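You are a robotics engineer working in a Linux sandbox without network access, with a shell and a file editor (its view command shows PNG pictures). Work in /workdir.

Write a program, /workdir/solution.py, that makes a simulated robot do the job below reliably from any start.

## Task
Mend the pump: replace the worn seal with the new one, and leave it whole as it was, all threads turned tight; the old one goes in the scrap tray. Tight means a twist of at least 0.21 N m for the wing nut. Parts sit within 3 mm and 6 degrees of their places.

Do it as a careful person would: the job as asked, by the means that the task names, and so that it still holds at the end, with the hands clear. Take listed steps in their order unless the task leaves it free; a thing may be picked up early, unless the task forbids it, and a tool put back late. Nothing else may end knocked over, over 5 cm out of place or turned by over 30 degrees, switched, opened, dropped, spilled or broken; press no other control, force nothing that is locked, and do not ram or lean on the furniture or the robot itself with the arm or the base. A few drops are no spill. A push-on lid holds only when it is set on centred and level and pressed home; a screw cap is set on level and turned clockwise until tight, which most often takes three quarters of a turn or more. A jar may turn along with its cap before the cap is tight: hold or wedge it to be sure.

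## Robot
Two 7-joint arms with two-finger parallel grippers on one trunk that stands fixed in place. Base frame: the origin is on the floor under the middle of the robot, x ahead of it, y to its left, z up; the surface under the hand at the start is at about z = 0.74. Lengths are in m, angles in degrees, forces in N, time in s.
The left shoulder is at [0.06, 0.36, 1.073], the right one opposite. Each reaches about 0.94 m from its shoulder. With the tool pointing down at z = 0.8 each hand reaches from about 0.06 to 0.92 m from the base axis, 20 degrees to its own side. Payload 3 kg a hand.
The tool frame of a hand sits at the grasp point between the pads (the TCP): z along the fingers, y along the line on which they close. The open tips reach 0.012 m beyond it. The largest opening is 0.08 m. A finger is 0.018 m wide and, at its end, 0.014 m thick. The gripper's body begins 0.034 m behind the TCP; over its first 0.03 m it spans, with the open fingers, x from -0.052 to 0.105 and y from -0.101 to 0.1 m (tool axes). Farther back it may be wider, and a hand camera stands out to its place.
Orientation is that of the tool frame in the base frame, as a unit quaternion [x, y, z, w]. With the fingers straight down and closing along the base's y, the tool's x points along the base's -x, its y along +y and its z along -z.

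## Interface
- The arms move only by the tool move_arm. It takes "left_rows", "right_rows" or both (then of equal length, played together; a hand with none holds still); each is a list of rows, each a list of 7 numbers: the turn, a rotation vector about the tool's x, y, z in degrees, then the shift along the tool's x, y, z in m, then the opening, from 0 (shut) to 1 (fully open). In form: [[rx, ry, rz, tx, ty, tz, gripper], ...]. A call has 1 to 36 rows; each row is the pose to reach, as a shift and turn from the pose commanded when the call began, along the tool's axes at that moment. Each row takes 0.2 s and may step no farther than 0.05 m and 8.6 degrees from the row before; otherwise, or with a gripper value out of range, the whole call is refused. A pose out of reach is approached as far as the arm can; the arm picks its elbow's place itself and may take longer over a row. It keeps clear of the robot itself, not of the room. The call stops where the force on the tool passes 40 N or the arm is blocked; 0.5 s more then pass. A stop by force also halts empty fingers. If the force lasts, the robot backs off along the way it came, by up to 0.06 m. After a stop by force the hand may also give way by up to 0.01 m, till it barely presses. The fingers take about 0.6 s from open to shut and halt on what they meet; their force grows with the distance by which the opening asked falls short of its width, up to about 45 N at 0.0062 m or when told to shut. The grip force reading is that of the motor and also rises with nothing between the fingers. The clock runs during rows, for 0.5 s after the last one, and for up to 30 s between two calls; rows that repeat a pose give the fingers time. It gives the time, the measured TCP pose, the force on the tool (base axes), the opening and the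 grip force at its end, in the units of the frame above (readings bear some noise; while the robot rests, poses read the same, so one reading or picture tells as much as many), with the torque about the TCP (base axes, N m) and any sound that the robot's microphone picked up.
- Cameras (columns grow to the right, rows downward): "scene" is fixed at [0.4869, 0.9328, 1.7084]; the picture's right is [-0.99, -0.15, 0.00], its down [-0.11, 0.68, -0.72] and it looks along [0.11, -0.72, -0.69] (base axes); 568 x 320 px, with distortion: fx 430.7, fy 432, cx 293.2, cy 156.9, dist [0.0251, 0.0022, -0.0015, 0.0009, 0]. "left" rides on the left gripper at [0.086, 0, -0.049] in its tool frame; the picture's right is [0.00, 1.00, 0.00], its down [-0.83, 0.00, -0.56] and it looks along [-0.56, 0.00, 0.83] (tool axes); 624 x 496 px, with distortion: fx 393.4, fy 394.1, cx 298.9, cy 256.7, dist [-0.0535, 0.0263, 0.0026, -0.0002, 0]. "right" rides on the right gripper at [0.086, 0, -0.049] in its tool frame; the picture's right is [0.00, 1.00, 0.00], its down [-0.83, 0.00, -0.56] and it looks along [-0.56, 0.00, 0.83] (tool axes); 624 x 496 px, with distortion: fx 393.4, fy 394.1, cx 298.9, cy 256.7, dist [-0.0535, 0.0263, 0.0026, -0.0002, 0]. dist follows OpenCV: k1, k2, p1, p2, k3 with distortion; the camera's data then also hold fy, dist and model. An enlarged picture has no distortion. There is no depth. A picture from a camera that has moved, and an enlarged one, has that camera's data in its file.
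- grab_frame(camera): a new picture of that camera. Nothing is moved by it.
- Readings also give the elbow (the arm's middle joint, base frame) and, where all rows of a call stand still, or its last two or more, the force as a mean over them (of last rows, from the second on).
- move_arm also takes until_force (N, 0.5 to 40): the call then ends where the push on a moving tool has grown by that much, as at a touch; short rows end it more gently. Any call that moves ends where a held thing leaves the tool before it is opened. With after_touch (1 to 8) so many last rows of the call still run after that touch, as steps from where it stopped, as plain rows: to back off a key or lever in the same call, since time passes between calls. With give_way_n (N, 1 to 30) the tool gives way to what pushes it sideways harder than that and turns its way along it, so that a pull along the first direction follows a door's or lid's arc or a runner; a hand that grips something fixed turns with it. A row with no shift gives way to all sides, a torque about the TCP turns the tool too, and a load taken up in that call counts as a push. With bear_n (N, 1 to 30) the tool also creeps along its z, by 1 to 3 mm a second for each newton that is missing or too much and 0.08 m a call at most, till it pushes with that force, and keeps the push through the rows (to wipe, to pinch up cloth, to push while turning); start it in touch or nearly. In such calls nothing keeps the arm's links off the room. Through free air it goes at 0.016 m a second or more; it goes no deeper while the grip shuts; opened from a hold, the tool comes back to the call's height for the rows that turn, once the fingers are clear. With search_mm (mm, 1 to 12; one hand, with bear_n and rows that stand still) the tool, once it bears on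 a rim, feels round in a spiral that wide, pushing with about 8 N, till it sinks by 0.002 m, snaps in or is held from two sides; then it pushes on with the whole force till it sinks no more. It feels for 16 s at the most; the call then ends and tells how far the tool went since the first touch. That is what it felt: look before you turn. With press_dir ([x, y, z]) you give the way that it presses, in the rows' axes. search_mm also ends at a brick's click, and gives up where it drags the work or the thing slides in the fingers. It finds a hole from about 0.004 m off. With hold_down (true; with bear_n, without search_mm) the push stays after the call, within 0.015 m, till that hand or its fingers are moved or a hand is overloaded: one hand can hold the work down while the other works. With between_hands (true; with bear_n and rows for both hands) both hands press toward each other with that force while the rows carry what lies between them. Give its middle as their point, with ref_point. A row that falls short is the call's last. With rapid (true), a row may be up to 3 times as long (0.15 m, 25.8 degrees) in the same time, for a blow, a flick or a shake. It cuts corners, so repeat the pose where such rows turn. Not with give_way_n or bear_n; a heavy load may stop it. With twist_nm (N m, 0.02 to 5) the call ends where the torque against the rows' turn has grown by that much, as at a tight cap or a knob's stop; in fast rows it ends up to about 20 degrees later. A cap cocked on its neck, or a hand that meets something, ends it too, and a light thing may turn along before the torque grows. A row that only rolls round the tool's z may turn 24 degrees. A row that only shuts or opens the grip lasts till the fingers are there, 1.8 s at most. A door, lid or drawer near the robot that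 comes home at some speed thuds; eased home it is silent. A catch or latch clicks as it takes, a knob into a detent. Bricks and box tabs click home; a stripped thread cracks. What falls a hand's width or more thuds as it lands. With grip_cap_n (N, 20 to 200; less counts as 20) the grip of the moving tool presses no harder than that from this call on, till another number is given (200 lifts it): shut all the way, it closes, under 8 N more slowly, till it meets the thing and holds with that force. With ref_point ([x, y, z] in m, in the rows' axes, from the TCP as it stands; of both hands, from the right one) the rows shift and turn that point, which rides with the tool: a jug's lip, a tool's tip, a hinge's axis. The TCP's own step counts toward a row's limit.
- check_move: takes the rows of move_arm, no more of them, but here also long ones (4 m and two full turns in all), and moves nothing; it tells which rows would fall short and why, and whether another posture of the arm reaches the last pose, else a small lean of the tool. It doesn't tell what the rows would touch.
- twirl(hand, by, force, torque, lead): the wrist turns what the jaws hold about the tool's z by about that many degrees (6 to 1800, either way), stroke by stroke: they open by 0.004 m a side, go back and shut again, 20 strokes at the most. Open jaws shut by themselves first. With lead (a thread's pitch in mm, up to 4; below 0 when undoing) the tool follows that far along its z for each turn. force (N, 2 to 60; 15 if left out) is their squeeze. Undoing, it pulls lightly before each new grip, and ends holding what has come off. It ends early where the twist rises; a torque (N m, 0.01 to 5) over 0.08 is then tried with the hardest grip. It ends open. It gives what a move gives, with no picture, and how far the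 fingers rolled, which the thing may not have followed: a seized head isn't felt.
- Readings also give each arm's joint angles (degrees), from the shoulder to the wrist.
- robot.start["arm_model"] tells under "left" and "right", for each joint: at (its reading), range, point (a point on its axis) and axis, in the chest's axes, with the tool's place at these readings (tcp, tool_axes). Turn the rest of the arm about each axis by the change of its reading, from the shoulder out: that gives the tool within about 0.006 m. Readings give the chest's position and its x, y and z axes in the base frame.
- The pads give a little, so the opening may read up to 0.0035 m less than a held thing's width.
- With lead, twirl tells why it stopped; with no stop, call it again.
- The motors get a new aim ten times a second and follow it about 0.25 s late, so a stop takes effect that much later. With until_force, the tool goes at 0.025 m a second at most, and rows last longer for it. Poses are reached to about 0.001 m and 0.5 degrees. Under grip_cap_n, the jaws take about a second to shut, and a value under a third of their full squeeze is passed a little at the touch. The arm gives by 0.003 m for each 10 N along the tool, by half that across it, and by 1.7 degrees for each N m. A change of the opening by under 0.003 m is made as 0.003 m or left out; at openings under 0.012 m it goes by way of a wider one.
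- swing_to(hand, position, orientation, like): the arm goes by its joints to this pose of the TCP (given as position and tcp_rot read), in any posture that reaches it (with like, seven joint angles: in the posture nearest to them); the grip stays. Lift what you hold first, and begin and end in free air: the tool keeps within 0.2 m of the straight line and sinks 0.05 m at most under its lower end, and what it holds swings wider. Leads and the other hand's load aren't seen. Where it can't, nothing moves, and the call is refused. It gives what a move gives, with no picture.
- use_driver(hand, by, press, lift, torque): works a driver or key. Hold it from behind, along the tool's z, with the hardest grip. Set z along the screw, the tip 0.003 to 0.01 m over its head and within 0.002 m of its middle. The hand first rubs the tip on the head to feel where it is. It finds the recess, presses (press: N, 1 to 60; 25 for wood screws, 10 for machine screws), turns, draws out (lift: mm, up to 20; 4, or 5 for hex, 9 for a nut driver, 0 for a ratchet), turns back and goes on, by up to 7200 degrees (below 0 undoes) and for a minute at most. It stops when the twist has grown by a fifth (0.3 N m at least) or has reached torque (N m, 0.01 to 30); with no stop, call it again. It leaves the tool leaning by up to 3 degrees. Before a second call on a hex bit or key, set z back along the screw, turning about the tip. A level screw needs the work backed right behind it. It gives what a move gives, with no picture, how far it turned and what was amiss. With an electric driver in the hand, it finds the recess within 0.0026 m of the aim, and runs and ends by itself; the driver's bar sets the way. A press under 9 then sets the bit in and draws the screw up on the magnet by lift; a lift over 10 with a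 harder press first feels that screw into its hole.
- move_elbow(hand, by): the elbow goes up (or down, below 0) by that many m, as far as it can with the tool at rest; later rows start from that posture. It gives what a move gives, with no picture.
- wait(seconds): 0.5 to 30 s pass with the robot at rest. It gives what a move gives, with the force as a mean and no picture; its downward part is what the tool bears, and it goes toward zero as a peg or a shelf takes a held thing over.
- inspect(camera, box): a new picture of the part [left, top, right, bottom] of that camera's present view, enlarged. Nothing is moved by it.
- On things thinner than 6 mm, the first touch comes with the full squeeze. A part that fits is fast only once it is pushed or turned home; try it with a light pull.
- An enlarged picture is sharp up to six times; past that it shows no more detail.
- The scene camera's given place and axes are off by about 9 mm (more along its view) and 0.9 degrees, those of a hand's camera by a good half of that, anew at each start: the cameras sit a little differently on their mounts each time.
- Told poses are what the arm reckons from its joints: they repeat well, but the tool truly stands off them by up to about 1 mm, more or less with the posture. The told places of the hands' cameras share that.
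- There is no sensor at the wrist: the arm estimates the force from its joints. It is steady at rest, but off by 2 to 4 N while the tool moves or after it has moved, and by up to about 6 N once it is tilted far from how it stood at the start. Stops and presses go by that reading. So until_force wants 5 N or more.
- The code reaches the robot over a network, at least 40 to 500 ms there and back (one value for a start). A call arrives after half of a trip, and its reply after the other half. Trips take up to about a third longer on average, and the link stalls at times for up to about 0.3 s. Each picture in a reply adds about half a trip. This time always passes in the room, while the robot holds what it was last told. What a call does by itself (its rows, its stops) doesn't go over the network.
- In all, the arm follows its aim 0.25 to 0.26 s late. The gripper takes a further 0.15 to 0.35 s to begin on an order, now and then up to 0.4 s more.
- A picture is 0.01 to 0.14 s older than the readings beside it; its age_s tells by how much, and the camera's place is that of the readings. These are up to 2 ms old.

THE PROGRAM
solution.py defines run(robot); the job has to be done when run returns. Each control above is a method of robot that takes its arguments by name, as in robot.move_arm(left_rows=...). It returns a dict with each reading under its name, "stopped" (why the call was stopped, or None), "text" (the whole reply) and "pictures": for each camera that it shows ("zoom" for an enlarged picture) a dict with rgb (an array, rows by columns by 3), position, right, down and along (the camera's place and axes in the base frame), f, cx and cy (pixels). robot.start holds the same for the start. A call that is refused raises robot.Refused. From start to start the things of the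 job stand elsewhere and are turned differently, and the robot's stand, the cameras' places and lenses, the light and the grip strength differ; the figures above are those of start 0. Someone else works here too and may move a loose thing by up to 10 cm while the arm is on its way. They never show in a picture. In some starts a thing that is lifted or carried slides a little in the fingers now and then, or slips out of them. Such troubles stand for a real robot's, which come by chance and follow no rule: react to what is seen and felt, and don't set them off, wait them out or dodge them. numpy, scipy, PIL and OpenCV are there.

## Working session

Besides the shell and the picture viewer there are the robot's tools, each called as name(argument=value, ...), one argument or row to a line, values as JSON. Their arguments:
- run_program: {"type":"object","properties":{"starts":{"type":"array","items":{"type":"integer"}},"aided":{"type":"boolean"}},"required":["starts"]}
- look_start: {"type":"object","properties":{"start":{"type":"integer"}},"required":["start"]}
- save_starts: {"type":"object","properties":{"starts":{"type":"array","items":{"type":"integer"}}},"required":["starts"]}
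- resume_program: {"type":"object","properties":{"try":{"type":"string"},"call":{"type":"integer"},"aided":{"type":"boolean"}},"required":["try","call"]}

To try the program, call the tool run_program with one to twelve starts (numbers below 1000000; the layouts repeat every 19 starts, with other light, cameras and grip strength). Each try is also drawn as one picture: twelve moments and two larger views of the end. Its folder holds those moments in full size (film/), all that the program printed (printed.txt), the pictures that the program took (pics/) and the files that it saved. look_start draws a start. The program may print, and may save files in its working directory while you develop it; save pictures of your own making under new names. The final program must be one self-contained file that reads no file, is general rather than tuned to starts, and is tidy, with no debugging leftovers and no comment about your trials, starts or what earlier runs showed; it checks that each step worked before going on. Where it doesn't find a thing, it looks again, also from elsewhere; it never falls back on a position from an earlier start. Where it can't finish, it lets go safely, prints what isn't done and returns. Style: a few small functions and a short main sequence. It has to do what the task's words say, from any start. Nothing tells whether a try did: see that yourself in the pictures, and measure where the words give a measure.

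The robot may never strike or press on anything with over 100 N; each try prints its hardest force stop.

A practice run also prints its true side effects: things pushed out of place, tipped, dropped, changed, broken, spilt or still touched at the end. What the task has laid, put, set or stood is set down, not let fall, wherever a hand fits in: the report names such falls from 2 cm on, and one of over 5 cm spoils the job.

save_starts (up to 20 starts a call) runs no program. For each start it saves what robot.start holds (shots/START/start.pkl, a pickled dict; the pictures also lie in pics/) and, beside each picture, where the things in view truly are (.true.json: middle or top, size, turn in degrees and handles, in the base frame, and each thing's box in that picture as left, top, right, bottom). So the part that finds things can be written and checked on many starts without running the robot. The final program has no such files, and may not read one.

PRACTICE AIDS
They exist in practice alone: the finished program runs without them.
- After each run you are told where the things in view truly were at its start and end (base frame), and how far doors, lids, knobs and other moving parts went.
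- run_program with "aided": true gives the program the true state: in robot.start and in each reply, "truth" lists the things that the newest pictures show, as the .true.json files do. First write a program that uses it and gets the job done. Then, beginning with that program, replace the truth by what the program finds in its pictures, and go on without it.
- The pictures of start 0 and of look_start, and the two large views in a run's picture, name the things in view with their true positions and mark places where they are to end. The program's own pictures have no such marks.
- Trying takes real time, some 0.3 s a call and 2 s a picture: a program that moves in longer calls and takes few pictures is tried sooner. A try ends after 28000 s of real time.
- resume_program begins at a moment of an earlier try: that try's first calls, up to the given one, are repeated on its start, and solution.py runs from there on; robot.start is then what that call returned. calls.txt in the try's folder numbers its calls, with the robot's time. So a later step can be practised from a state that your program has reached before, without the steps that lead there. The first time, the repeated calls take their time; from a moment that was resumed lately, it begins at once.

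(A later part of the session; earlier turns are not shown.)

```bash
    return upright(yaw=yaw) @ frame(turn=(0, lean, 0)) @ DOWN


def dip(lean):
    """How far the fingers reach below the TCP."""
    return TIP * np.cos(np.radians(lean)) + 0.009 * abs(np.sin(np.radians(lean)))


def shifted(''')
a=s.index('    def play(');b=s.index('    def move(')
s=s[:a]+'''    def call(self, control, **arguments):
        """Use a control that moves the arm. Tells whether it ran to its end, and checks that the load is still held."""
        try:
            self.reply = getattr(self.robot, control)(**arguments)
        except self.robot.Refused as refusal:
            self.aim = self.aim_for(self.pose())
            raise Trouble(f'the {self.side} arm refused a move: {refusal}') from None
        if self.reply['stopped']:
            self.aim = self.aim_for(self.pose())
        if self.load and self.opening == 0 and self.read('finger_gap') < self.load.width / 2:
            thing, self.load = self.load, None
            thing.pose = self.pose() @ self.hold
            raise Trouble(f'the {thing.name} left the fingers')
        return not self.reply['stopped']

    def play(self, steps, **guards):
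        """Go through pairs of aim and opening. Tells whether the arm got to the end of them."""
        for first in range(0, len(steps), 36):
            start, rows, turn = tool_pose(self.aim), [], np.zeros(3)
            for self.aim, self.opening in steps[first:first + 36]:
                change = between(start, tool_pose(self.aim))
                before, turn = turn, turn_of(change)
                if np.linalg.norm(turn - before) > 180:
                    turn -= 360 * turn / np.linalg.norm(turn)
                rows.append([float(value) for value in (*turn, *change[:3, 3], min(1, self.opening / 0.08))])
            if not self.call('move_arm', **{f'{self.side}_rows': rows}, **guards):
                return False
        return True

'''+s[b:]
a=s.index('    def settle(');b=s.index('    def grip(')
s=s[:a]+'''    def go(self, *aims, **how):
        """Move through free air, and check that the hand arrives."""
        if not self.move(*aims, **how) or np.linalg.norm(self.read('position') - self.aim[:3]) > 0.006:
            self.aim = self.aim_for(self.pose())
            raise Trouble(f'the {self.side} hand did not get to its aim: {self.reply["stopped"] or "out of reach"}')

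    def settle(self, aim):
        """Go to an aim, and be rid of the small drift that stops leave in the commanded pose."""
        self.go(aim)
        turn = Rotation.from_matrix(tool_pose(aim)[:3, :3]).as_quat()
        self.call('swing_to', hand=self.side, position=aim[:3].tolist(), orientation=turn.tolist(),
                  like=self.read('joint angles').tolist())

    def lower(self, aim, force=8):
        """Move slowly to an aim. Tells whether the way was free; a touch counts when it is felt twice."""
        return any(self.move(aim, step=0.003, until_force=force) for _ in range(2))

'''+s[b:]
a=s.index('    def holds(');b=s.index('    def look(')
s=s[:a]+s[b:]
rep("self.lens.eye(np.eye(4))","self.lens.eye()")
rep('''        fingers = self.pieces(aim_of(self.pose(), 0), self.read('finger_gap'))[-2:]
        view = View(picture, self.mount, [*blockers, *fingers])''','''        _, *own = self.pieces(self.aim_for(self.pose()), self.read('finger_gap'))
        view = View(picture, self.mount, [*blockers, *own])''')
rep("def reaches(self, aim, spare=0.01):","def reaches(self, aim):")
rep("0.719 - spare","0.709")
open('p2_arm.py','w').write(s)
E
cat > p3_bench.py <<'E'


# The bench: where things are, and where a hand has room

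class Bench:
    def __init__(self, robot):
        self.left, self.right = Arm(robot, 'left'), Arm(robot, 'right')
        self.things = make_things()
        self.pump = self.things['pump']
        self.height, self.wood, self.views, self.misses = 0.74, None, [], []

    def partner(self, arm):
        return self.right if arm is self.left else self.left

    def others(self, *but):
        but = (*but, self.left.load, self.right.load)
        return [thing for thing in self.things.values() if thing.pose is not None and thing not in but]

    def seat(self, part):
        return self.pump.pose @ part.seat

    def on_pump(self, part):
        """Whether a part is on its shaft or stud, at whatever height."""
        offset = between(self.seat(part), part.pose)
        return np.linalg.norm(offset[:2, 3]) < 0.004 and offset[2, 3] > -0.004 and tilt_of(offset) < 20

    def stands(self, thing):
        return tilt_of(thing.pose) < 1 and abs(thing.pose[2, 3] - self.height) < 0.001

    def room(self, arm, aim, opening, *but):
        """The least distance from a hand and its load to the things, and from its body to the bench."""
        least = min(0.02, carry(tool_pose(aim), PALM.corners)[:, 2].min() - self.height)
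        for a, b in product(arm.pieces(aim, opening), self.others(*but)):
            if b.distance(a.middle) - a.shape.radius < least and a.distance(b.middle) - b.shape.radius < least:
                least = min(least, *(d.distance(carry(c.pose, c.shape.skin)).min() for c, d in ((a, b), (b, a))))
        return least

    def raised(self, arm, aim, opening):
        """An aim, raised till the hand and its load pass over all things."""
        lift = 0
        for a, b in product(arm.pieces(aim, opening), self.others()):
            if np.linalg.norm((a.middle - b.middle)[:2]) < a.shape.radius + b.shape.radius + 0.02:
                for c, d, way in ((a, b, 0.4), (b, a, -0.4)):
                    points = carry(between(d.pose, c.pose), c.shape.skin)
                    lift = max(lift, 0.4 * d.shape.passage(points, way * d.pose[2:3, :3], 0.01).max())
        return shifted(aim, z=lift)

    def travel(self, arm, aim, opening=None):
        """Go to an aim over whatever is in the way: an empty hand high, a load low and gently."""
        other = self.partner(arm)
        if aim is not arm.home and np.abs(other.aim - other.home).max() > 0.01:
            self.travel(other, other.home)
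        gap = max(arm.read('finger_gap'), opening or 0)
        path = np.array([arm.aim, *line(arm.aim, aim, 0.025 if arm.load else 0.04)])
        path[:, 2] = self.height + arm.load.grip + 0.025 if arm.load else np.maximum(path[:, 2], self.height + 0.08)
        heights = np.pad([self.raised(arm, place, gap)[2] for place in path], 1, mode='edge')
        path[:, 2] = np.max([heights[:-2], heights[1:-1], heights[2:]], axis=0)
        arm.go(*path, aim, opening=opening, step=0.025 if arm.load else 0.048)

    def sight(self, arm, thing, span=0.008):
        """Whether a thing shows near where it is thought to be. If so, its pose is brought up to date."""
        agreement, pose = spot(arm.look(thing.middle, thing.shape.radius + span, self.others(thing)), thing, span)
        if agreement > SEEN:
            thing.pose = pose
        return agreement > SEEN


# Looking for a thing that has fallen or was moved

def resting_places(bench, thing, span):
    """Where within span a thing may have come to rest, on the bench or on other things, the nearest first."""
    level = (*thing.pose[:2, 3], bench.height) + grid(span, 0.006)
    places = [level]
    for other in bench.others(thing):
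        near = level[np.linalg.norm((level - other.middle)[:, :2], axis=1) < other.shape.radius]
        for top in other.shape.tops:
            above = near + (0, 0, other.pose[2, 3] + top - bench.height)
            places.append(above[other.distance(above - (0, 0, 0.001)) < 0])
    places = np.vstack(places)
    for other in bench.others(thing):
        places = places[other.distance(places + (0, 0, 0.004)) > 0.002]
    if thing.seat is not None:
        places = np.vstack([places, carry(bench.seat(thing), box((0,), (0,), np.arange(0, 0.04, 0.003)))])
    return places[np.argsort(np.linalg.norm((places - thing.middle)[:, :2], axis=1))]


def lookout(bench, arm, thing, yaw, height):
    """Bring a hand to where its camera looks at a thing from one side, or as near to that as it gets."""
    aim = np.array([*carry(upright(*thing.middle[:2], bench.height, yaw), (0.05 - height / 2, 0, height)), 0, 0, yaw])
    while not arm.reaches(aim) or bench.room(arm, aim, 0.08) < 0.02:
        aim[:3] += 0.05 * (arm.home[:3] - aim[:3])
    bench.travel(arm, aim, 0.08)


def scan(bench, arm, thing, span):
    """Look closely at each spot in view that is not bare wood. Gives the likeliest finds with their pictures."""
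    shape, others, finds = thing.shape, bench.others(thing), []
    view, places, step = arm.look(blockers=others), resting_places(bench, thing, span), shape.radius / 14
    big = shape.radius > 0.04
    places = places[view.tinted(replace(thing, pose=np.eye(4)), bench.wood, places) if big
                    else view.busy(places + shape.middle)]
    places = places[view.shows(places[:, None] + ring(0.007, shape.middle[2] * 2, sides=4)).sum(axis=1) > 1]
    while len(places) and len(finds) < 25 and not any(agreement > 0.62 for agreement, *_ in finds):
        near = np.linalg.norm(places - places[0], axis=1) < 0.04
        middle, tile, places = places[near].mean(axis=0), places[near], places[~near]
        view = arm.look(middle + shape.middle, 0.03 + shape.radius, others)
        shifts = (tile[:, None] - middle + grid(0.0022, step)).reshape(-1, 3)
        _, pose = best_pose(view, shape, [frame(middle) @ pose for pose in thing.attitudes()], shifts, step)
        pose = fit([view], shape, fit([view], shape, pose, 1.5 * step), step, (0, 1, 3, 4, 5))
        finds.append((view.agreement(shape, pose), replace(thing, pose=pose), view))
    return [find[1:] for find in sorted(finds, key=lambda find: -find[0])[:3] if find[0] > SEEN - 0.05]


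def confirm(bench, arm, thing, find, view, yaws):
    """Check a find from other sides. If it holds, the thing gets its pose."""
    for yaw in yaws:
        lookout(bench, arm, find, yaw, 0.19)
        views = [view, arm.look(find.middle, find.shape.radius + 0.015, bench.others(thing))]
        pose = triangulate(views, find, 0.012, find.shape.radius / 12, range(6))
        agreements = [each.agreement(find.shape, pose) for each in views]
        tinted = not thing.tint or any(each.tinted(replace(find, pose=pose), bench.wood) for each in views)
        if np.mean(agreements) > SEEN and min(agreements) > SEEN - 0.1 and tinted:
            if tilt_of(pose) < 8 and abs(pose[2, 3] - bench.height) < 0.002:
                pose = upright(*pose[:2, 3], bench.height, yaw_of(pose))
            thing.pose = pose
            return True
    return False


def hunt(bench, thing):
    """Look for a thing from all sides, first near where it was last and then farther off."""
    arm = bench.left if thing.pose[1, 3] > -0.1 else bench.right
    yaws = list(arm.sign * np.array([0, -90, 75, -180]))
    for span, yaw in product((0.12, 0.35), yaws):
        lookout(bench, arm, thing, yaw, 0.25)
        for find, view in scan(bench, arm, thing, span):
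            if confirm(bench, arm, thing, find, view, sorted(set(yaws) - {yaw}, key=lambda each: abs(each - yaw))[:2]):
                return
    raise Lost(f'the {thing.name} is nowhere to be seen')


# Picking up and setting down

def cheapest(bench, choices, opening, *but):
    """Of triples of cost, arm and aim, the cheapest that is in reach, leaves room and has not failed before."""
    best = (np.inf, None, None)
    for cost, arm, aim in sorted(choices, key=lambda choice: choice[0]):
        if cost < best[0] and arm.reaches(aim) and arm.reaches(backed(aim, HOVER)):
            rooms = np.array([bench.room(arm, backed(aim, back), opening, *but) for back in (0, 0.01, 0.03, HOVER)])
            cost += 4000 * np.maximum(0, 0.012 - rooms).sum()
            cost += 60 * sum(np.all(np.abs(aim - miss) < (0.01, 0.01, 0.01, 5, 5, 25)) for miss in bench.misses)
            if rooms.min() > 0.001 and cost < best[0]:
                best = (cost, arm, aim)
    return best[1:]


def grasps(thing):
    """Tool poses at which the fingers shut across a thing's axis, with their leans."""
    tilt, yaw = tilt_of(thing.pose), yaw_of(thing.pose)
    step = 180 if thing.shape is NUT or 40 < tilt < 140 else 10
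    if 40 < tilt < 140:
        yaw = np.degrees(np.arctan2(thing.pose[1, 2], thing.pose[0, 2]))
    if tilt < 40:
        tips = carry(thing.pose, (0, 0, thing.grip - 0.008)) - (0, 0, TIP - 0.008)
    else:
        tips = (*thing.middle[:2], carry(thing.pose, thing.shape.corners)[:, 2].min() + 0.002)
    return [(frame(tips) @ upright(z=dip(lean)) @ leaning(yaw + turn, lean), lean)
            for turn, lean in product(range(0, 360, step), LEANS)]


def choose_grasp(bench, thing, first):
    """An arm, the first if it can, and an aim at which it sees a thing and takes it as squarely as may be."""
    choices, top = [], thing.middle + ring(0.006, thing.shape.middle[2], sides=4)
    for arm, (tool, lean) in product((first, bench.partner(first)), grasps(thing)):
        aim, eye = arm.aim_for(tool), carry(tool, arm.lens.eye() - (0, 0, HOVER))
        if arm.reaches(aim) and not any(other.hides(top, eye).sum() > 1 for other in bench.others(thing)):
            cost = 3 * tilt_of(between(tool @ DOWN, thing.pose)) + 40 * (lean != 0) + abs(aim[5] + 20 * arm.sign) / 10
            choices.append((cost + 150 * (arm is not first), arm, aim))
    arm, aim = cheapest(bench, choices, thing.opening, thing)
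    if arm is None:
        raise Trouble(f'no hand can get at the {thing.name}')
    return arm, aim


def take(bench, arm, thing, aim):
    """Look at a thing from just short of an aim, and shut the fingers on it."""
    hold = between(tool_pose(aim), thing.pose)
    bench.misses.append(aim)
    bench.travel(arm, backed(aim, HOVER), thing.opening)
    if not bench.sight(arm, thing):
        raise Trouble(f'the {thing.name} is not where it was')
    aim = aim_of(thing.pose @ np.linalg.inv(hold), aim[5])
    arm.settle(backed(aim, 0.022))
    if not arm.lower(aim) or not thing.width - 0.002 < arm.grip(0) < thing.opening - 0.003:
        let_go(arm, thing)
        raise Trouble(f'the fingers missed the {thing.name}')
    arm.load, arm.hold = thing, hold
    bench.misses.clear()


def let_go(arm, thing):
    arm.load = None
    arm.grip(max(arm.read('finger_gap'), thing.width) + thing.play)
    arm.move(backed(arm.aim, HOVER))


def free_places(bench, arm, then):
    """Places on bare bench with room for a hand all round and in reach of another arm, the nearest first."""
    shape, places = arm.load.shape, bench.pump.pose[:3, 3] + grid(0.3, 0.02)
    for other in bench.others():
        tall = max(*other.shape.tops, *shape.tops) > 0.04
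        places = places[other.distance(places + (0, 0, 0.003)) > (0.085 if tall else 0.035) + shape.radius]
    for place in sorted(places, key=lambda each: np.linalg.norm(each[:2] - arm.aim[:2] + (0.1, 0))):
        around = place + ring(shape.radius + 0.02, 0)
        tints = (sample(view.log, view.project(around)) - bench.wood for view in bench.views if view.shows(around).all())
        if then.reaches(np.array([*place + (0.03, 0, 0.015), 0, 0, 0])) and any(
                np.quantile(np.ptp(tint, axis=1), 0.9) < 0.3 for tint in tints):
            yield place


def landings(arm):
    """Tool poses at which a load rests at the origin, with what each costs: least where it is upright."""
    for lean in LEANS:
        held = leaning(0, lean) @ arm.hold
        lowest = min(carry(held, arm.load.shape.corners)[:, 2].min(), -dip(lean) - 0.001)
        for turn in range(-180, 81, 20):
            tool = upright(yaw=turn * arm.sign) @ upright(-held[0, 3], -held[1, 3], -lowest) @ leaning(0, lean)
            yield 3 * tilt_of(held) + abs(turn + 20) / 10, arm.aim_for(tool)


def set_down(bench, arm, places, *but):
    """Carry a load to the first of some places that the hand can get to, and leave it standing there."""
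    thing, options = arm.load, list(landings(arm))
    opening = arm.read('finger_gap') + thing.play
    for place in places:
        _, aim = cheapest(bench, [(cost, arm, shifted(aim, *place)) for cost, aim in options], opening, *but)
        if aim is not None:
            break
    else:
        raise Trouble(f'there is no place for the {thing.name}')
    bench.travel(arm, shifted(aim, z=0.018))
    landed = arm.lower(shifted(aim, z=-0.0005), 14 if thing.shape is COVER else 7)
    pose = arm.pose() @ arm.hold
    thing.pose = upright(*pose[:2, 3], place[2], yaw_of(pose))
    landed = tilt_of(pose) < 8 and (landed or arm.aim[2] < aim[2] + 0.005)
    let_go(arm, thing)
    if not (landed and bench.sight(arm, thing)):
        hunt(bench, thing)


def park(bench, arm, then):
    set_down(bench, arm, free_places(bench, arm, then))


def pick(bench, thing, first):
    """Lift a thing from wherever it is. Gives the arm, and whether it holds the thing squarely."""
    arm, aim = choose_grasp(bench, thing, first)
    square = bench.stands(thing) and np.abs(aim[3:5]).max() < 1
    take(bench, arm, thing, aim)
    arm.go(backed(arm.aim, 0.025), step=0.015)
    return arm, square


def fetch(bench, arm, thing):
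    """Take a thing squarely. If it has toppled, or is hard to get at, it is first stood on bare bench."""
    for _ in range(5):
        taker, square = pick(bench, thing, arm)
        if square and taker is arm:
            return
        park(bench, taker, arm)
    raise Trouble(f'the {thing.name} cannot be taken squarely')
E
cat > p4_job.py <<'E'


# Getting to know the bench

def agreement(views, thing):
    return np.mean([view.agreement(thing.shape, thing.pose) for view in views])


def find_pump(bench):
    left, pump = bench.left, replace(bench.pump, shape=WHOLE_PUMP, symmetry=90, pose=upright(0.65, 0.1, bench.height))
    for x, y in ((0.38, 0.3), (0.38, 0.0), (0.54, 0.1)):
        bench.travel(left, np.array([x, y, 1.1, 0, 0, 0]))
        bench.views.insert(0, left.look())
    bench.wood = np.median(bench.views[0].log, axis=(0, 1))
    for view in bench.views:
        score, pose = search(view, pump, 0.35, bench.wood)
        if score > 0.33:
            return replace(pump, pose=pose)
    raise Lost('the pump is nowhere to be seen')


def feel_height(left, pump):
    """The height of the bench, from a touch on the top of the pump."""
    top = np.array([*carry(pump.pose, (0, 0, max(pump.shape.tops) + TIP)), 0, 0, 20])
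    left.go(shifted(top, z=0.012), opening=0.022)
    if left.lower(shifted(top, z=-0.015), 5):
        raise Trouble('the top of the pump cannot be felt')
    height = left.read('position')[2] - TIP - max(pump.shape.tops)
    left.go(shifted(top, z=0.05))
    return height


def calibrate_left(bench, pump):
    """Fit the pump's pose and the left camera's mount to pictures of the pump from all round."""
    left, views = bench.left, []
    for x, y, z, yaw in ((-0.06, -0.13, 0.32, 0), (-0.06, 0.13, 0.32, 0), (-0.03, 0.03, 0.2, 70), (-0.04, 0, 0.2, 0),
                         (0, -0.03, 0.2, -80), (0, 0, 0.21, -170), (0, 0, 0.16, -110), (0, 0, 0.16, 20)):
        left.move([*(pump.pose[:3, 3] + (x, y, z)), 0, 0, yaw])
        views.append(left.look(pump.middle, 0.2 if z > 0.3 else 0.09))
    pump.pose = triangulate(views, pump, 0.025, 0.004, (0, 1, 5), calibrate=True)
    pump.pose = max((pump.pose @ upright(yaw=turn) for turn in range(0, 360, 90)),
                    key=lambda pose: agreement(views, replace(pump, pose=pose)))
    pump.pose[2, 3] = bench.height = feel_height(left, pump)
    pump.pose = triangulate(views, pump, 0.025, 0.004, (0, 1, 5), calibrate=True)
    if agreement(views, pump) < 0.45:
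        raise Trouble('the pictures do not show the pump clearly')
    bench.views += views[:2]
    for each in (left, *bench.views):
        each.mount = views[0].mount


def calibrate_right(bench, pump):
    views = []
    for x, y, yaw in ((-0.05, -0.17, 80), (-0.14, -0.1, 50), (-0.14, -0.1, 15)):
        bench.travel(bench.right, np.array([*(pump.pose[:3, 3] + (x, y, 0.22)), 0, 0, yaw]))
        views.append(bench.right.look(pump.middle, 0.11))
    triangulate(views, pump, 0.025, 0.004, (), calibrate=True)
    bench.right.mount = views[0].mount


def survey(bench):
    pump = find_pump(bench)
    calibrate_left(bench, pump)
    bench.pump.pose = pump.pose
    for part in bench.things.values():
        if part.seat is not None and part.name != 'new seal':
            part.pose = bench.seat(part)
    for name, ahead in (('leaflet', 0.15), ('tray', 0), ('new seal', 0)):
        thing = bench.things[name]
        thing.pose = upright(*pump.pose[:3, 3] + (ahead, 0, 0))
        for view in bench.views:
            view.blockers = [*map(replace, bench.others(thing)), *view.blockers[-2:]]
        seen, pose = max((spot(view, thing, 0.33, bench.wood) for view in bench.views[:1] + bench.views[3:]),
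                         key=lambda find: find[0])
        if seen > SEEN:
            thing.pose = pose
        else:
            hunt(bench, thing)
    calibrate_right(bench, pump)


# Taking the pump apart

def over(part, yaw, height=0.0):
    """The aim at which a part is gripped from straight above, or one that much higher."""
    return np.array([*carry(part.pose, (0, 0, part.grip + height)), 0, 0, yaw])


def wing_yaw(nut, least):
    """The yaw, from the least one on, at which the fingers lie along a nut's wings."""
    return least + (yaw_of(nut.pose) - least) % 180


def seated(bench, part):
    """Whether the left camera shows a part at its place in the pump."""
    seat = bench.seat(part)
    part.pose = seat @ upright(yaw=yaw_of(between(seat, part.pose)))
    return bench.sight(bench.left, part, 0.004) and np.linalg.norm(part.pose[:3, 3] - seat[:3, 3]) < 0.002


def stroke_end(nut):
    """The higher yaw of a nut's strokes: there the fingers open past the casing's neck, not against it."""
    outward = np.degrees(np.arctan2(nut.seat[1, 3], nut.seat[0, 3]))
    return np.clip((outward + 60) % 180 - 60, -20, 80)


def stroke(start, yaw):
    """Steps that turn a nut to a yaw and follow its thread."""
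    end = shifted(start, z=PITCH * (yaw - start[5]) / 360, yaw=yaw - start[5])
    return [(aim, 0) for aim in line(start, end, turn=22.5)]


def regrip(start, yaw, gap):
    """Steps that let go of a nut, swing back over its wings and shut on it again at another yaw."""
    end = shifted(start, yaw=yaw - start[5])
    swing = [shifted(start, z=0.018), *line(shifted(start, z=0.018), shifted(end, z=0.018), turn=22.5)]
    return [(start, 0)] + [(aim, gap) for aim in (start, *swing, swing[-1], end, end)] + [(end, 0)]


def comes_along(arm, steps):
    """Run steps and then pull a little. Tells whether the hand rose, or what it holds is fast."""
    pulled = shifted(steps[-1][0], z=0.0045)
    if not arm.play(steps + [(pulled, 0)]):
        raise Trouble(f'the {arm.load.name} jams: {arm.reply["stopped"]}')
    return arm.read('position')[2] > pulled[2] - 0.0015


def unscrew(bench, nut):
    left, end, seat = bench.left, stroke_end(nut), bench.seat(nut)
    bench.travel(left, over(nut, wing_yaw(nut, end - 200), HOVER), nut.opening)
    bench.sight(left, nut)
    take(bench, left, nut, over(nut, wing_yaw(nut, end - 200)))
    steps = [(shifted(left.aim, *(seat[:2, 3] - left.aim[:2])), 0)]
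    for _ in range(20):
        steps += stroke(steps[-1][0], end)
        if steps[-1][0][2] < seat[2, 3] + nut.grip + THREAD - 0.0005:
            left.play(steps)
        elif comes_along(left, steps):
            return
        steps = regrip(steps[-1][0], end - 180, nut.opening)
    let_go(left, nut)
    raise Trouble(f'the {nut.name} does not come off')


def lift(bench, height):
    """Draw the left hand's load up its shaft or studs, till its foot is at a height over the bench."""
    left, part = bench.left, bench.left.load
    if not left.move(shifted(left.aim, z=bench.height + height + part.grip - left.aim[2]), step=0.004):
        let_go(left, part)
        raise Trouble(f'the {part.name} is stuck')


def pull_off(bench, part):
    take(bench, bench.left, part, over(part, -20))
    lift(bench, 0.1)


def prise_off(bench, impeller):
    """Lift the impeller off the shaft's hexagon, and rock it till the seal that clings under it lets go."""
    left = bench.left
    seals = [seal for seal in bench.others() if seal.shape is SEAL and bench.on_pump(seal)]
    take(bench, left, impeller, over(impeller, -20))
    for angle in (12, 14, 16):
        lift(bench, 0.084)
        pivot = upright(z=impeller.grip - 0.003)
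        rocks = [tool_pose(left.aim) @ pivot @ frame(turn=(turn, 0, 0)) @ np.linalg.inv(pivot) for turn in (angle, -angle)]
        left.move(*map(left.aim_for, rocks), left.aim, turn=4)
        lift(bench, 0.103)
        if all(seated(bench, seal) for seal in seals):
            return
    lift(bench, 0.064)
    let_go(left, impeller)
    raise Trouble('the seal does not let go of the impeller')


def remove(bench, part, then=None):
    """Get a part off the pump and onto the bench, in reach of the arm that needs it next."""
    then = then or bench.left
    if bench.on_pump(part):
        {NUT: unscrew, IMPELLER: prise_off}.get(part.shape, pull_off)(bench, part)
        park(bench, bench.left, then)
    elif bench.pump.distance(part.middle) < 0.03 + part.shape.radius:
        park(bench, pick(bench, part, bench.left)[0], then)


def in_tray(tray, thing):
    return np.all(np.abs(carry(np.linalg.inv(tray.pose), thing.middle)) < (0.044, 0.033, 0.02))


def scrap(bench, seal):
    tray = bench.things['tray']
    if in_tray(tray, seal):
        return
    arm = bench.left if bench.left.reaches(np.array([*tray.middle + (0.02, 0, 0), 0, 0, 0])) else bench.right
    remove(bench, seal, arm)
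    fetch(bench, arm, seal)
    set_down(bench, arm, carry(tray.pose, sorted(grid(0.015, 0.015) + (0, 0, 0.004), key=np.linalg.norm)), tray)
    if not bench.sight(arm, tray, 0.015):
        hunt(bench, tray)
    if not in_tray(tray, seal):
        raise Trouble(f'the {seal.name} is not in the tray')


# Putting it together

def bring(bench, part, height, yaw=-20):
    """Fetch a part and hold it over its seat, its foot at a height over the bench. Gives the aim that seats it."""
    left = bench.left
    if bench.on_pump(part):
        remove(bench, part)
    fetch(bench, left, part)
    aims = [left.aim_for(bench.seat(part) @ upright(yaw=turn) @ np.linalg.inv(left.hold))
            for turn in range(0, 360, {IMPELLER: 60, COVER: 360}.get(part.shape, 5))]
    aim = min(aims, key=lambda each: abs(each[5] - yaw))
    above = shifted(aim, z=height - part.seat[2, 3])
    bench.travel(left, above)
    left.settle(above)
    return aim


def leave(bench, part):
    """Let go of a part in the pump, and see that it sits at its place."""
    part.pose = bench.left.pose() @ bench.left.hold
    let_go(bench.left, part)
    if not seated(bench, part):
        raise Trouble(f'the {part.name} is not in its place')


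def slide_on(bench, part):
    left = bench.left
    aim = bring(bench, part, 0.101)
    left.lower(shifted(aim, z=-0.001), 14)
    if left.read('position')[2] > aim[2] + 0.005:
        raise Trouble(f'the {part.name} does not go home')
    leave(bench, part)


def press_on(bench, part):
    left = bench.left
    aim = bring(bench, part, 0.101)
    left.lower(aim, 10)
    for depth in np.arange(0.006, 0.022, 0.0015):
        if not left.move(shifted(aim, z=-depth), step=0.002) or left.reply.get('heard'):
            break
    if comes_along(left, [(aim, 0)]):
        raise Trouble(f'the {part.name} does not go home')
    left.move(aim)
    leave(bench, part)


def run_down(left, nut, steps, bottom):
    """Turn a nut stroke by stroke till the twist rises near the bottom of its thread, or twice in one stroke."""
    for _ in range(16):
        start, end = steps[-1][0], steps[-1][0][5]
        left.play(regrip(start, end + 180, nut.opening))
        steps = stroke(left.aim, end)
        if not left.play(steps, twist_nm=0.35):
            if steps[-1][0][2] < bottom or not left.play(stroke(left.aim, end), twist_nm=0.35):
                return


def tighten(bench, nut):
    """Take a nut by its wings and turn it till the twist is well over what is asked."""
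    left = bench.left
    for _ in range(3):
        aim = over(nut, wing_yaw(nut, -100), 0.0075)
        left.settle(backed(aim, 0.02))
        left.lower(aim)
        left.grip(0)
        rest = left.read('wrist_torque')[2]
        while left.aim[5] > -195 and left.read('wrist_torque')[2] < TIGHT:
            left.move(shifted(left.aim, yaw=-5))
        tight = left.read('wrist_torque')[2] >= TIGHT
        nut.pose = bench.seat(nut) @ upright(yaw=left.aim[5])
        let_go(left, nut)
        if tight and seated(bench, nut):
            return
    raise Trouble(f'the {nut.name} does not get tight')


def screw_on(bench, nut):
    left = bench.left
    home = bring(bench, nut, 0.098, stroke_end(nut))
    start = shifted(home, z=THREAD - 0.0002)
    left.lower(start, 10)
    steps = stroke(start, start[5] - 180)
    if comes_along(left, steps):
        raise Trouble(f'the {nut.name} does not take the thread')
    run_down(left, nut, steps, home[2] + 0.0005)
    leave(bench, nut)
    tighten(bench, nut)


# The job

def persist(step, bench, part):
    """Do a step. After a trouble put down what is held, look for the part and begin the step again."""
    for attempt in range(10):
        try:
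            for arm in (bench.left, bench.right):
                if arm.load:
                    park(bench, arm, bench.left)
            if attempt:
                hunt(bench, part)
            return step(bench, part)
        except Lost:
            raise
        except Trouble as trouble:
            print('Trying again:', trouble)
    raise Trouble(f'too many troubles with the {part.name}')


def withdraw(bench):
    """Put down whatever is still held, and take both hands away."""
    for arm in (bench.left, bench.right):
        with suppress(Trouble):
            if arm.load:
                park(bench, arm, arm)
        with suppress(Trouble):
            if arm.load:
                arm.lower(shifted(arm.aim, z=bench.height - arm.aim[2]))
                let_go(arm, arm.load)
        with suppress(Trouble):
            bench.travel(arm, arm.home)


NUTS = ['wing nut 1', 'wing nut 2', 'wing nut 3']
STEPS = [*((remove, name) for name in (*NUTS, 'casing', 'retainer', 'impeller')), (scrap, 'worn seal'),
         (slide_on, 'new seal'), (slide_on, 'impeller'), (press_on, 'retainer'), (slide_on, 'casing'),
         *((screw_on, name) for name in reversed(NUTS))]


def run(robot):
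    bench, steps = Bench(robot), list(STEPS)
    try:
        survey(bench)
        while steps:
            step, name = steps[0]
            persist(step, bench, bench.things[name])
            steps.pop(0)
        print('The pump is mended and the worn seal is in the tray.')
    except Trouble as trouble:
        print(f'Stopped because {trouble}. Not done:', '; '.join(f'{step.__name__} {name}' for step, name in steps))
    withdraw(bench)
E
sed -i 's/^SEEN = 0.42 .*/TIGHT = 0.65    # the twist read at the wrist at which a nut is tight, with room for the error of that reading\n&/' p1_vision.py
python3 - <<'E'
s=open('/workdir/dev/p9_log.py').read()
a=s.index('_spot = Bench.spot')
s=s[:a]+'''def _p(pose): return '%s yaw %.1f tilt %.0f' % (pose[:3, 3], yaw_of(pose), tilt_of(pose))
_spot = spot
def spot(view, thing, span, *a):
    r = _spot(view, thing, span, *a)
    print('    %d spot %s span %.3f agree %.2f' % (_N[0], thing.name, span, r[0]), _p(r[1]), 'moved', ((r[1][:3, 3] - thing.pose[:3, 3]) * 1000).round(1), _T(thing.name, r[1]))
    return r
_tri = triangulate
def triangulate(views, thing, span, reach, free, calibrate=False):
    p = _tri(views, thing, span, reach, free, calibrate)
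    print('    %d' % _N[0], 'calib' if calibrate else 'confirm ' + thing.name, _p(p), *(('mount', views[0].mount[:3, 3] * 1000, turn_of(views[0].mount)) if calibrate else ()), np.round([v.agreement(thing.shape, p) for v in views], 2), '' if calibrate else _T(thing.name, p))
    return p
_scan = scan
def scan(bench, arm, thing, span):
    n = _N[0]; r = _scan(bench, arm, thing, span)
    print('    %d scan %s span %.2f tiles %d:' % (_N[0], thing.name, span, _N[0] - n - 1), *('%.2f %s;' % (v.agreement(f.shape, f.pose), _p(f.pose)) for f, v in r))
    return r
_hunt = hunt
def hunt(bench, thing):
    n = _N[0]; print('  %d hunt %s from' % (n, thing.name), _p(thing.pose)); _hunt(bench, thing)
    print('found %s' % thing.name, (thing.middle * 1000).round(), 'tilt %.0f' % tilt_of(thing.pose), 'in %d calls' % (_N[0] - n), _T(thing.name, thing.pose))
_TRUTH = {}
def _T(name, pose):
    c = [t for t in _TRUTH.get('t', []) if 'centre' in t and name.rstrip(' 123') in t['name'] and not (name == 'impeller' and 'retainer' in t['name'])]
    if not c: return ''
    t = min(c, key=lambda t: np.linalg.norm(t['centre'] - pose[:3, 3]))
    return 'TRUE %s yaw %s tilt %s' % (t['centre'], t.get('yaw'), t.get('tilt'))
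_run = run
def run(robot):
    _run(_Proxy(robot))
'''
a=s.index("        if 'truth' in r and 0"); b=s.index('\n',a)
s=s[:a]+"        _TRUTH['t'] = r.get('truth') or []"+s[b:]
s=s.replace("f = _sys._getframe(2); names = []\n        while f and len(names) < 3: names.append(f.f_code.co_name); f = f.f_back","f = _sys._getframe(2); names = []\n        while f and len(names) < 2:\n            if f.f_code.co_name not in ('play', 'move', 'go', 'call', '<genexpr>'): names.append(f.f_code.co_name)\n            f = f.f_back")
open('/workdir/dev/p9_log.py','w').write(s)
E
./build.sh p9_log.py
```

```text
1257 ../solution.py
```

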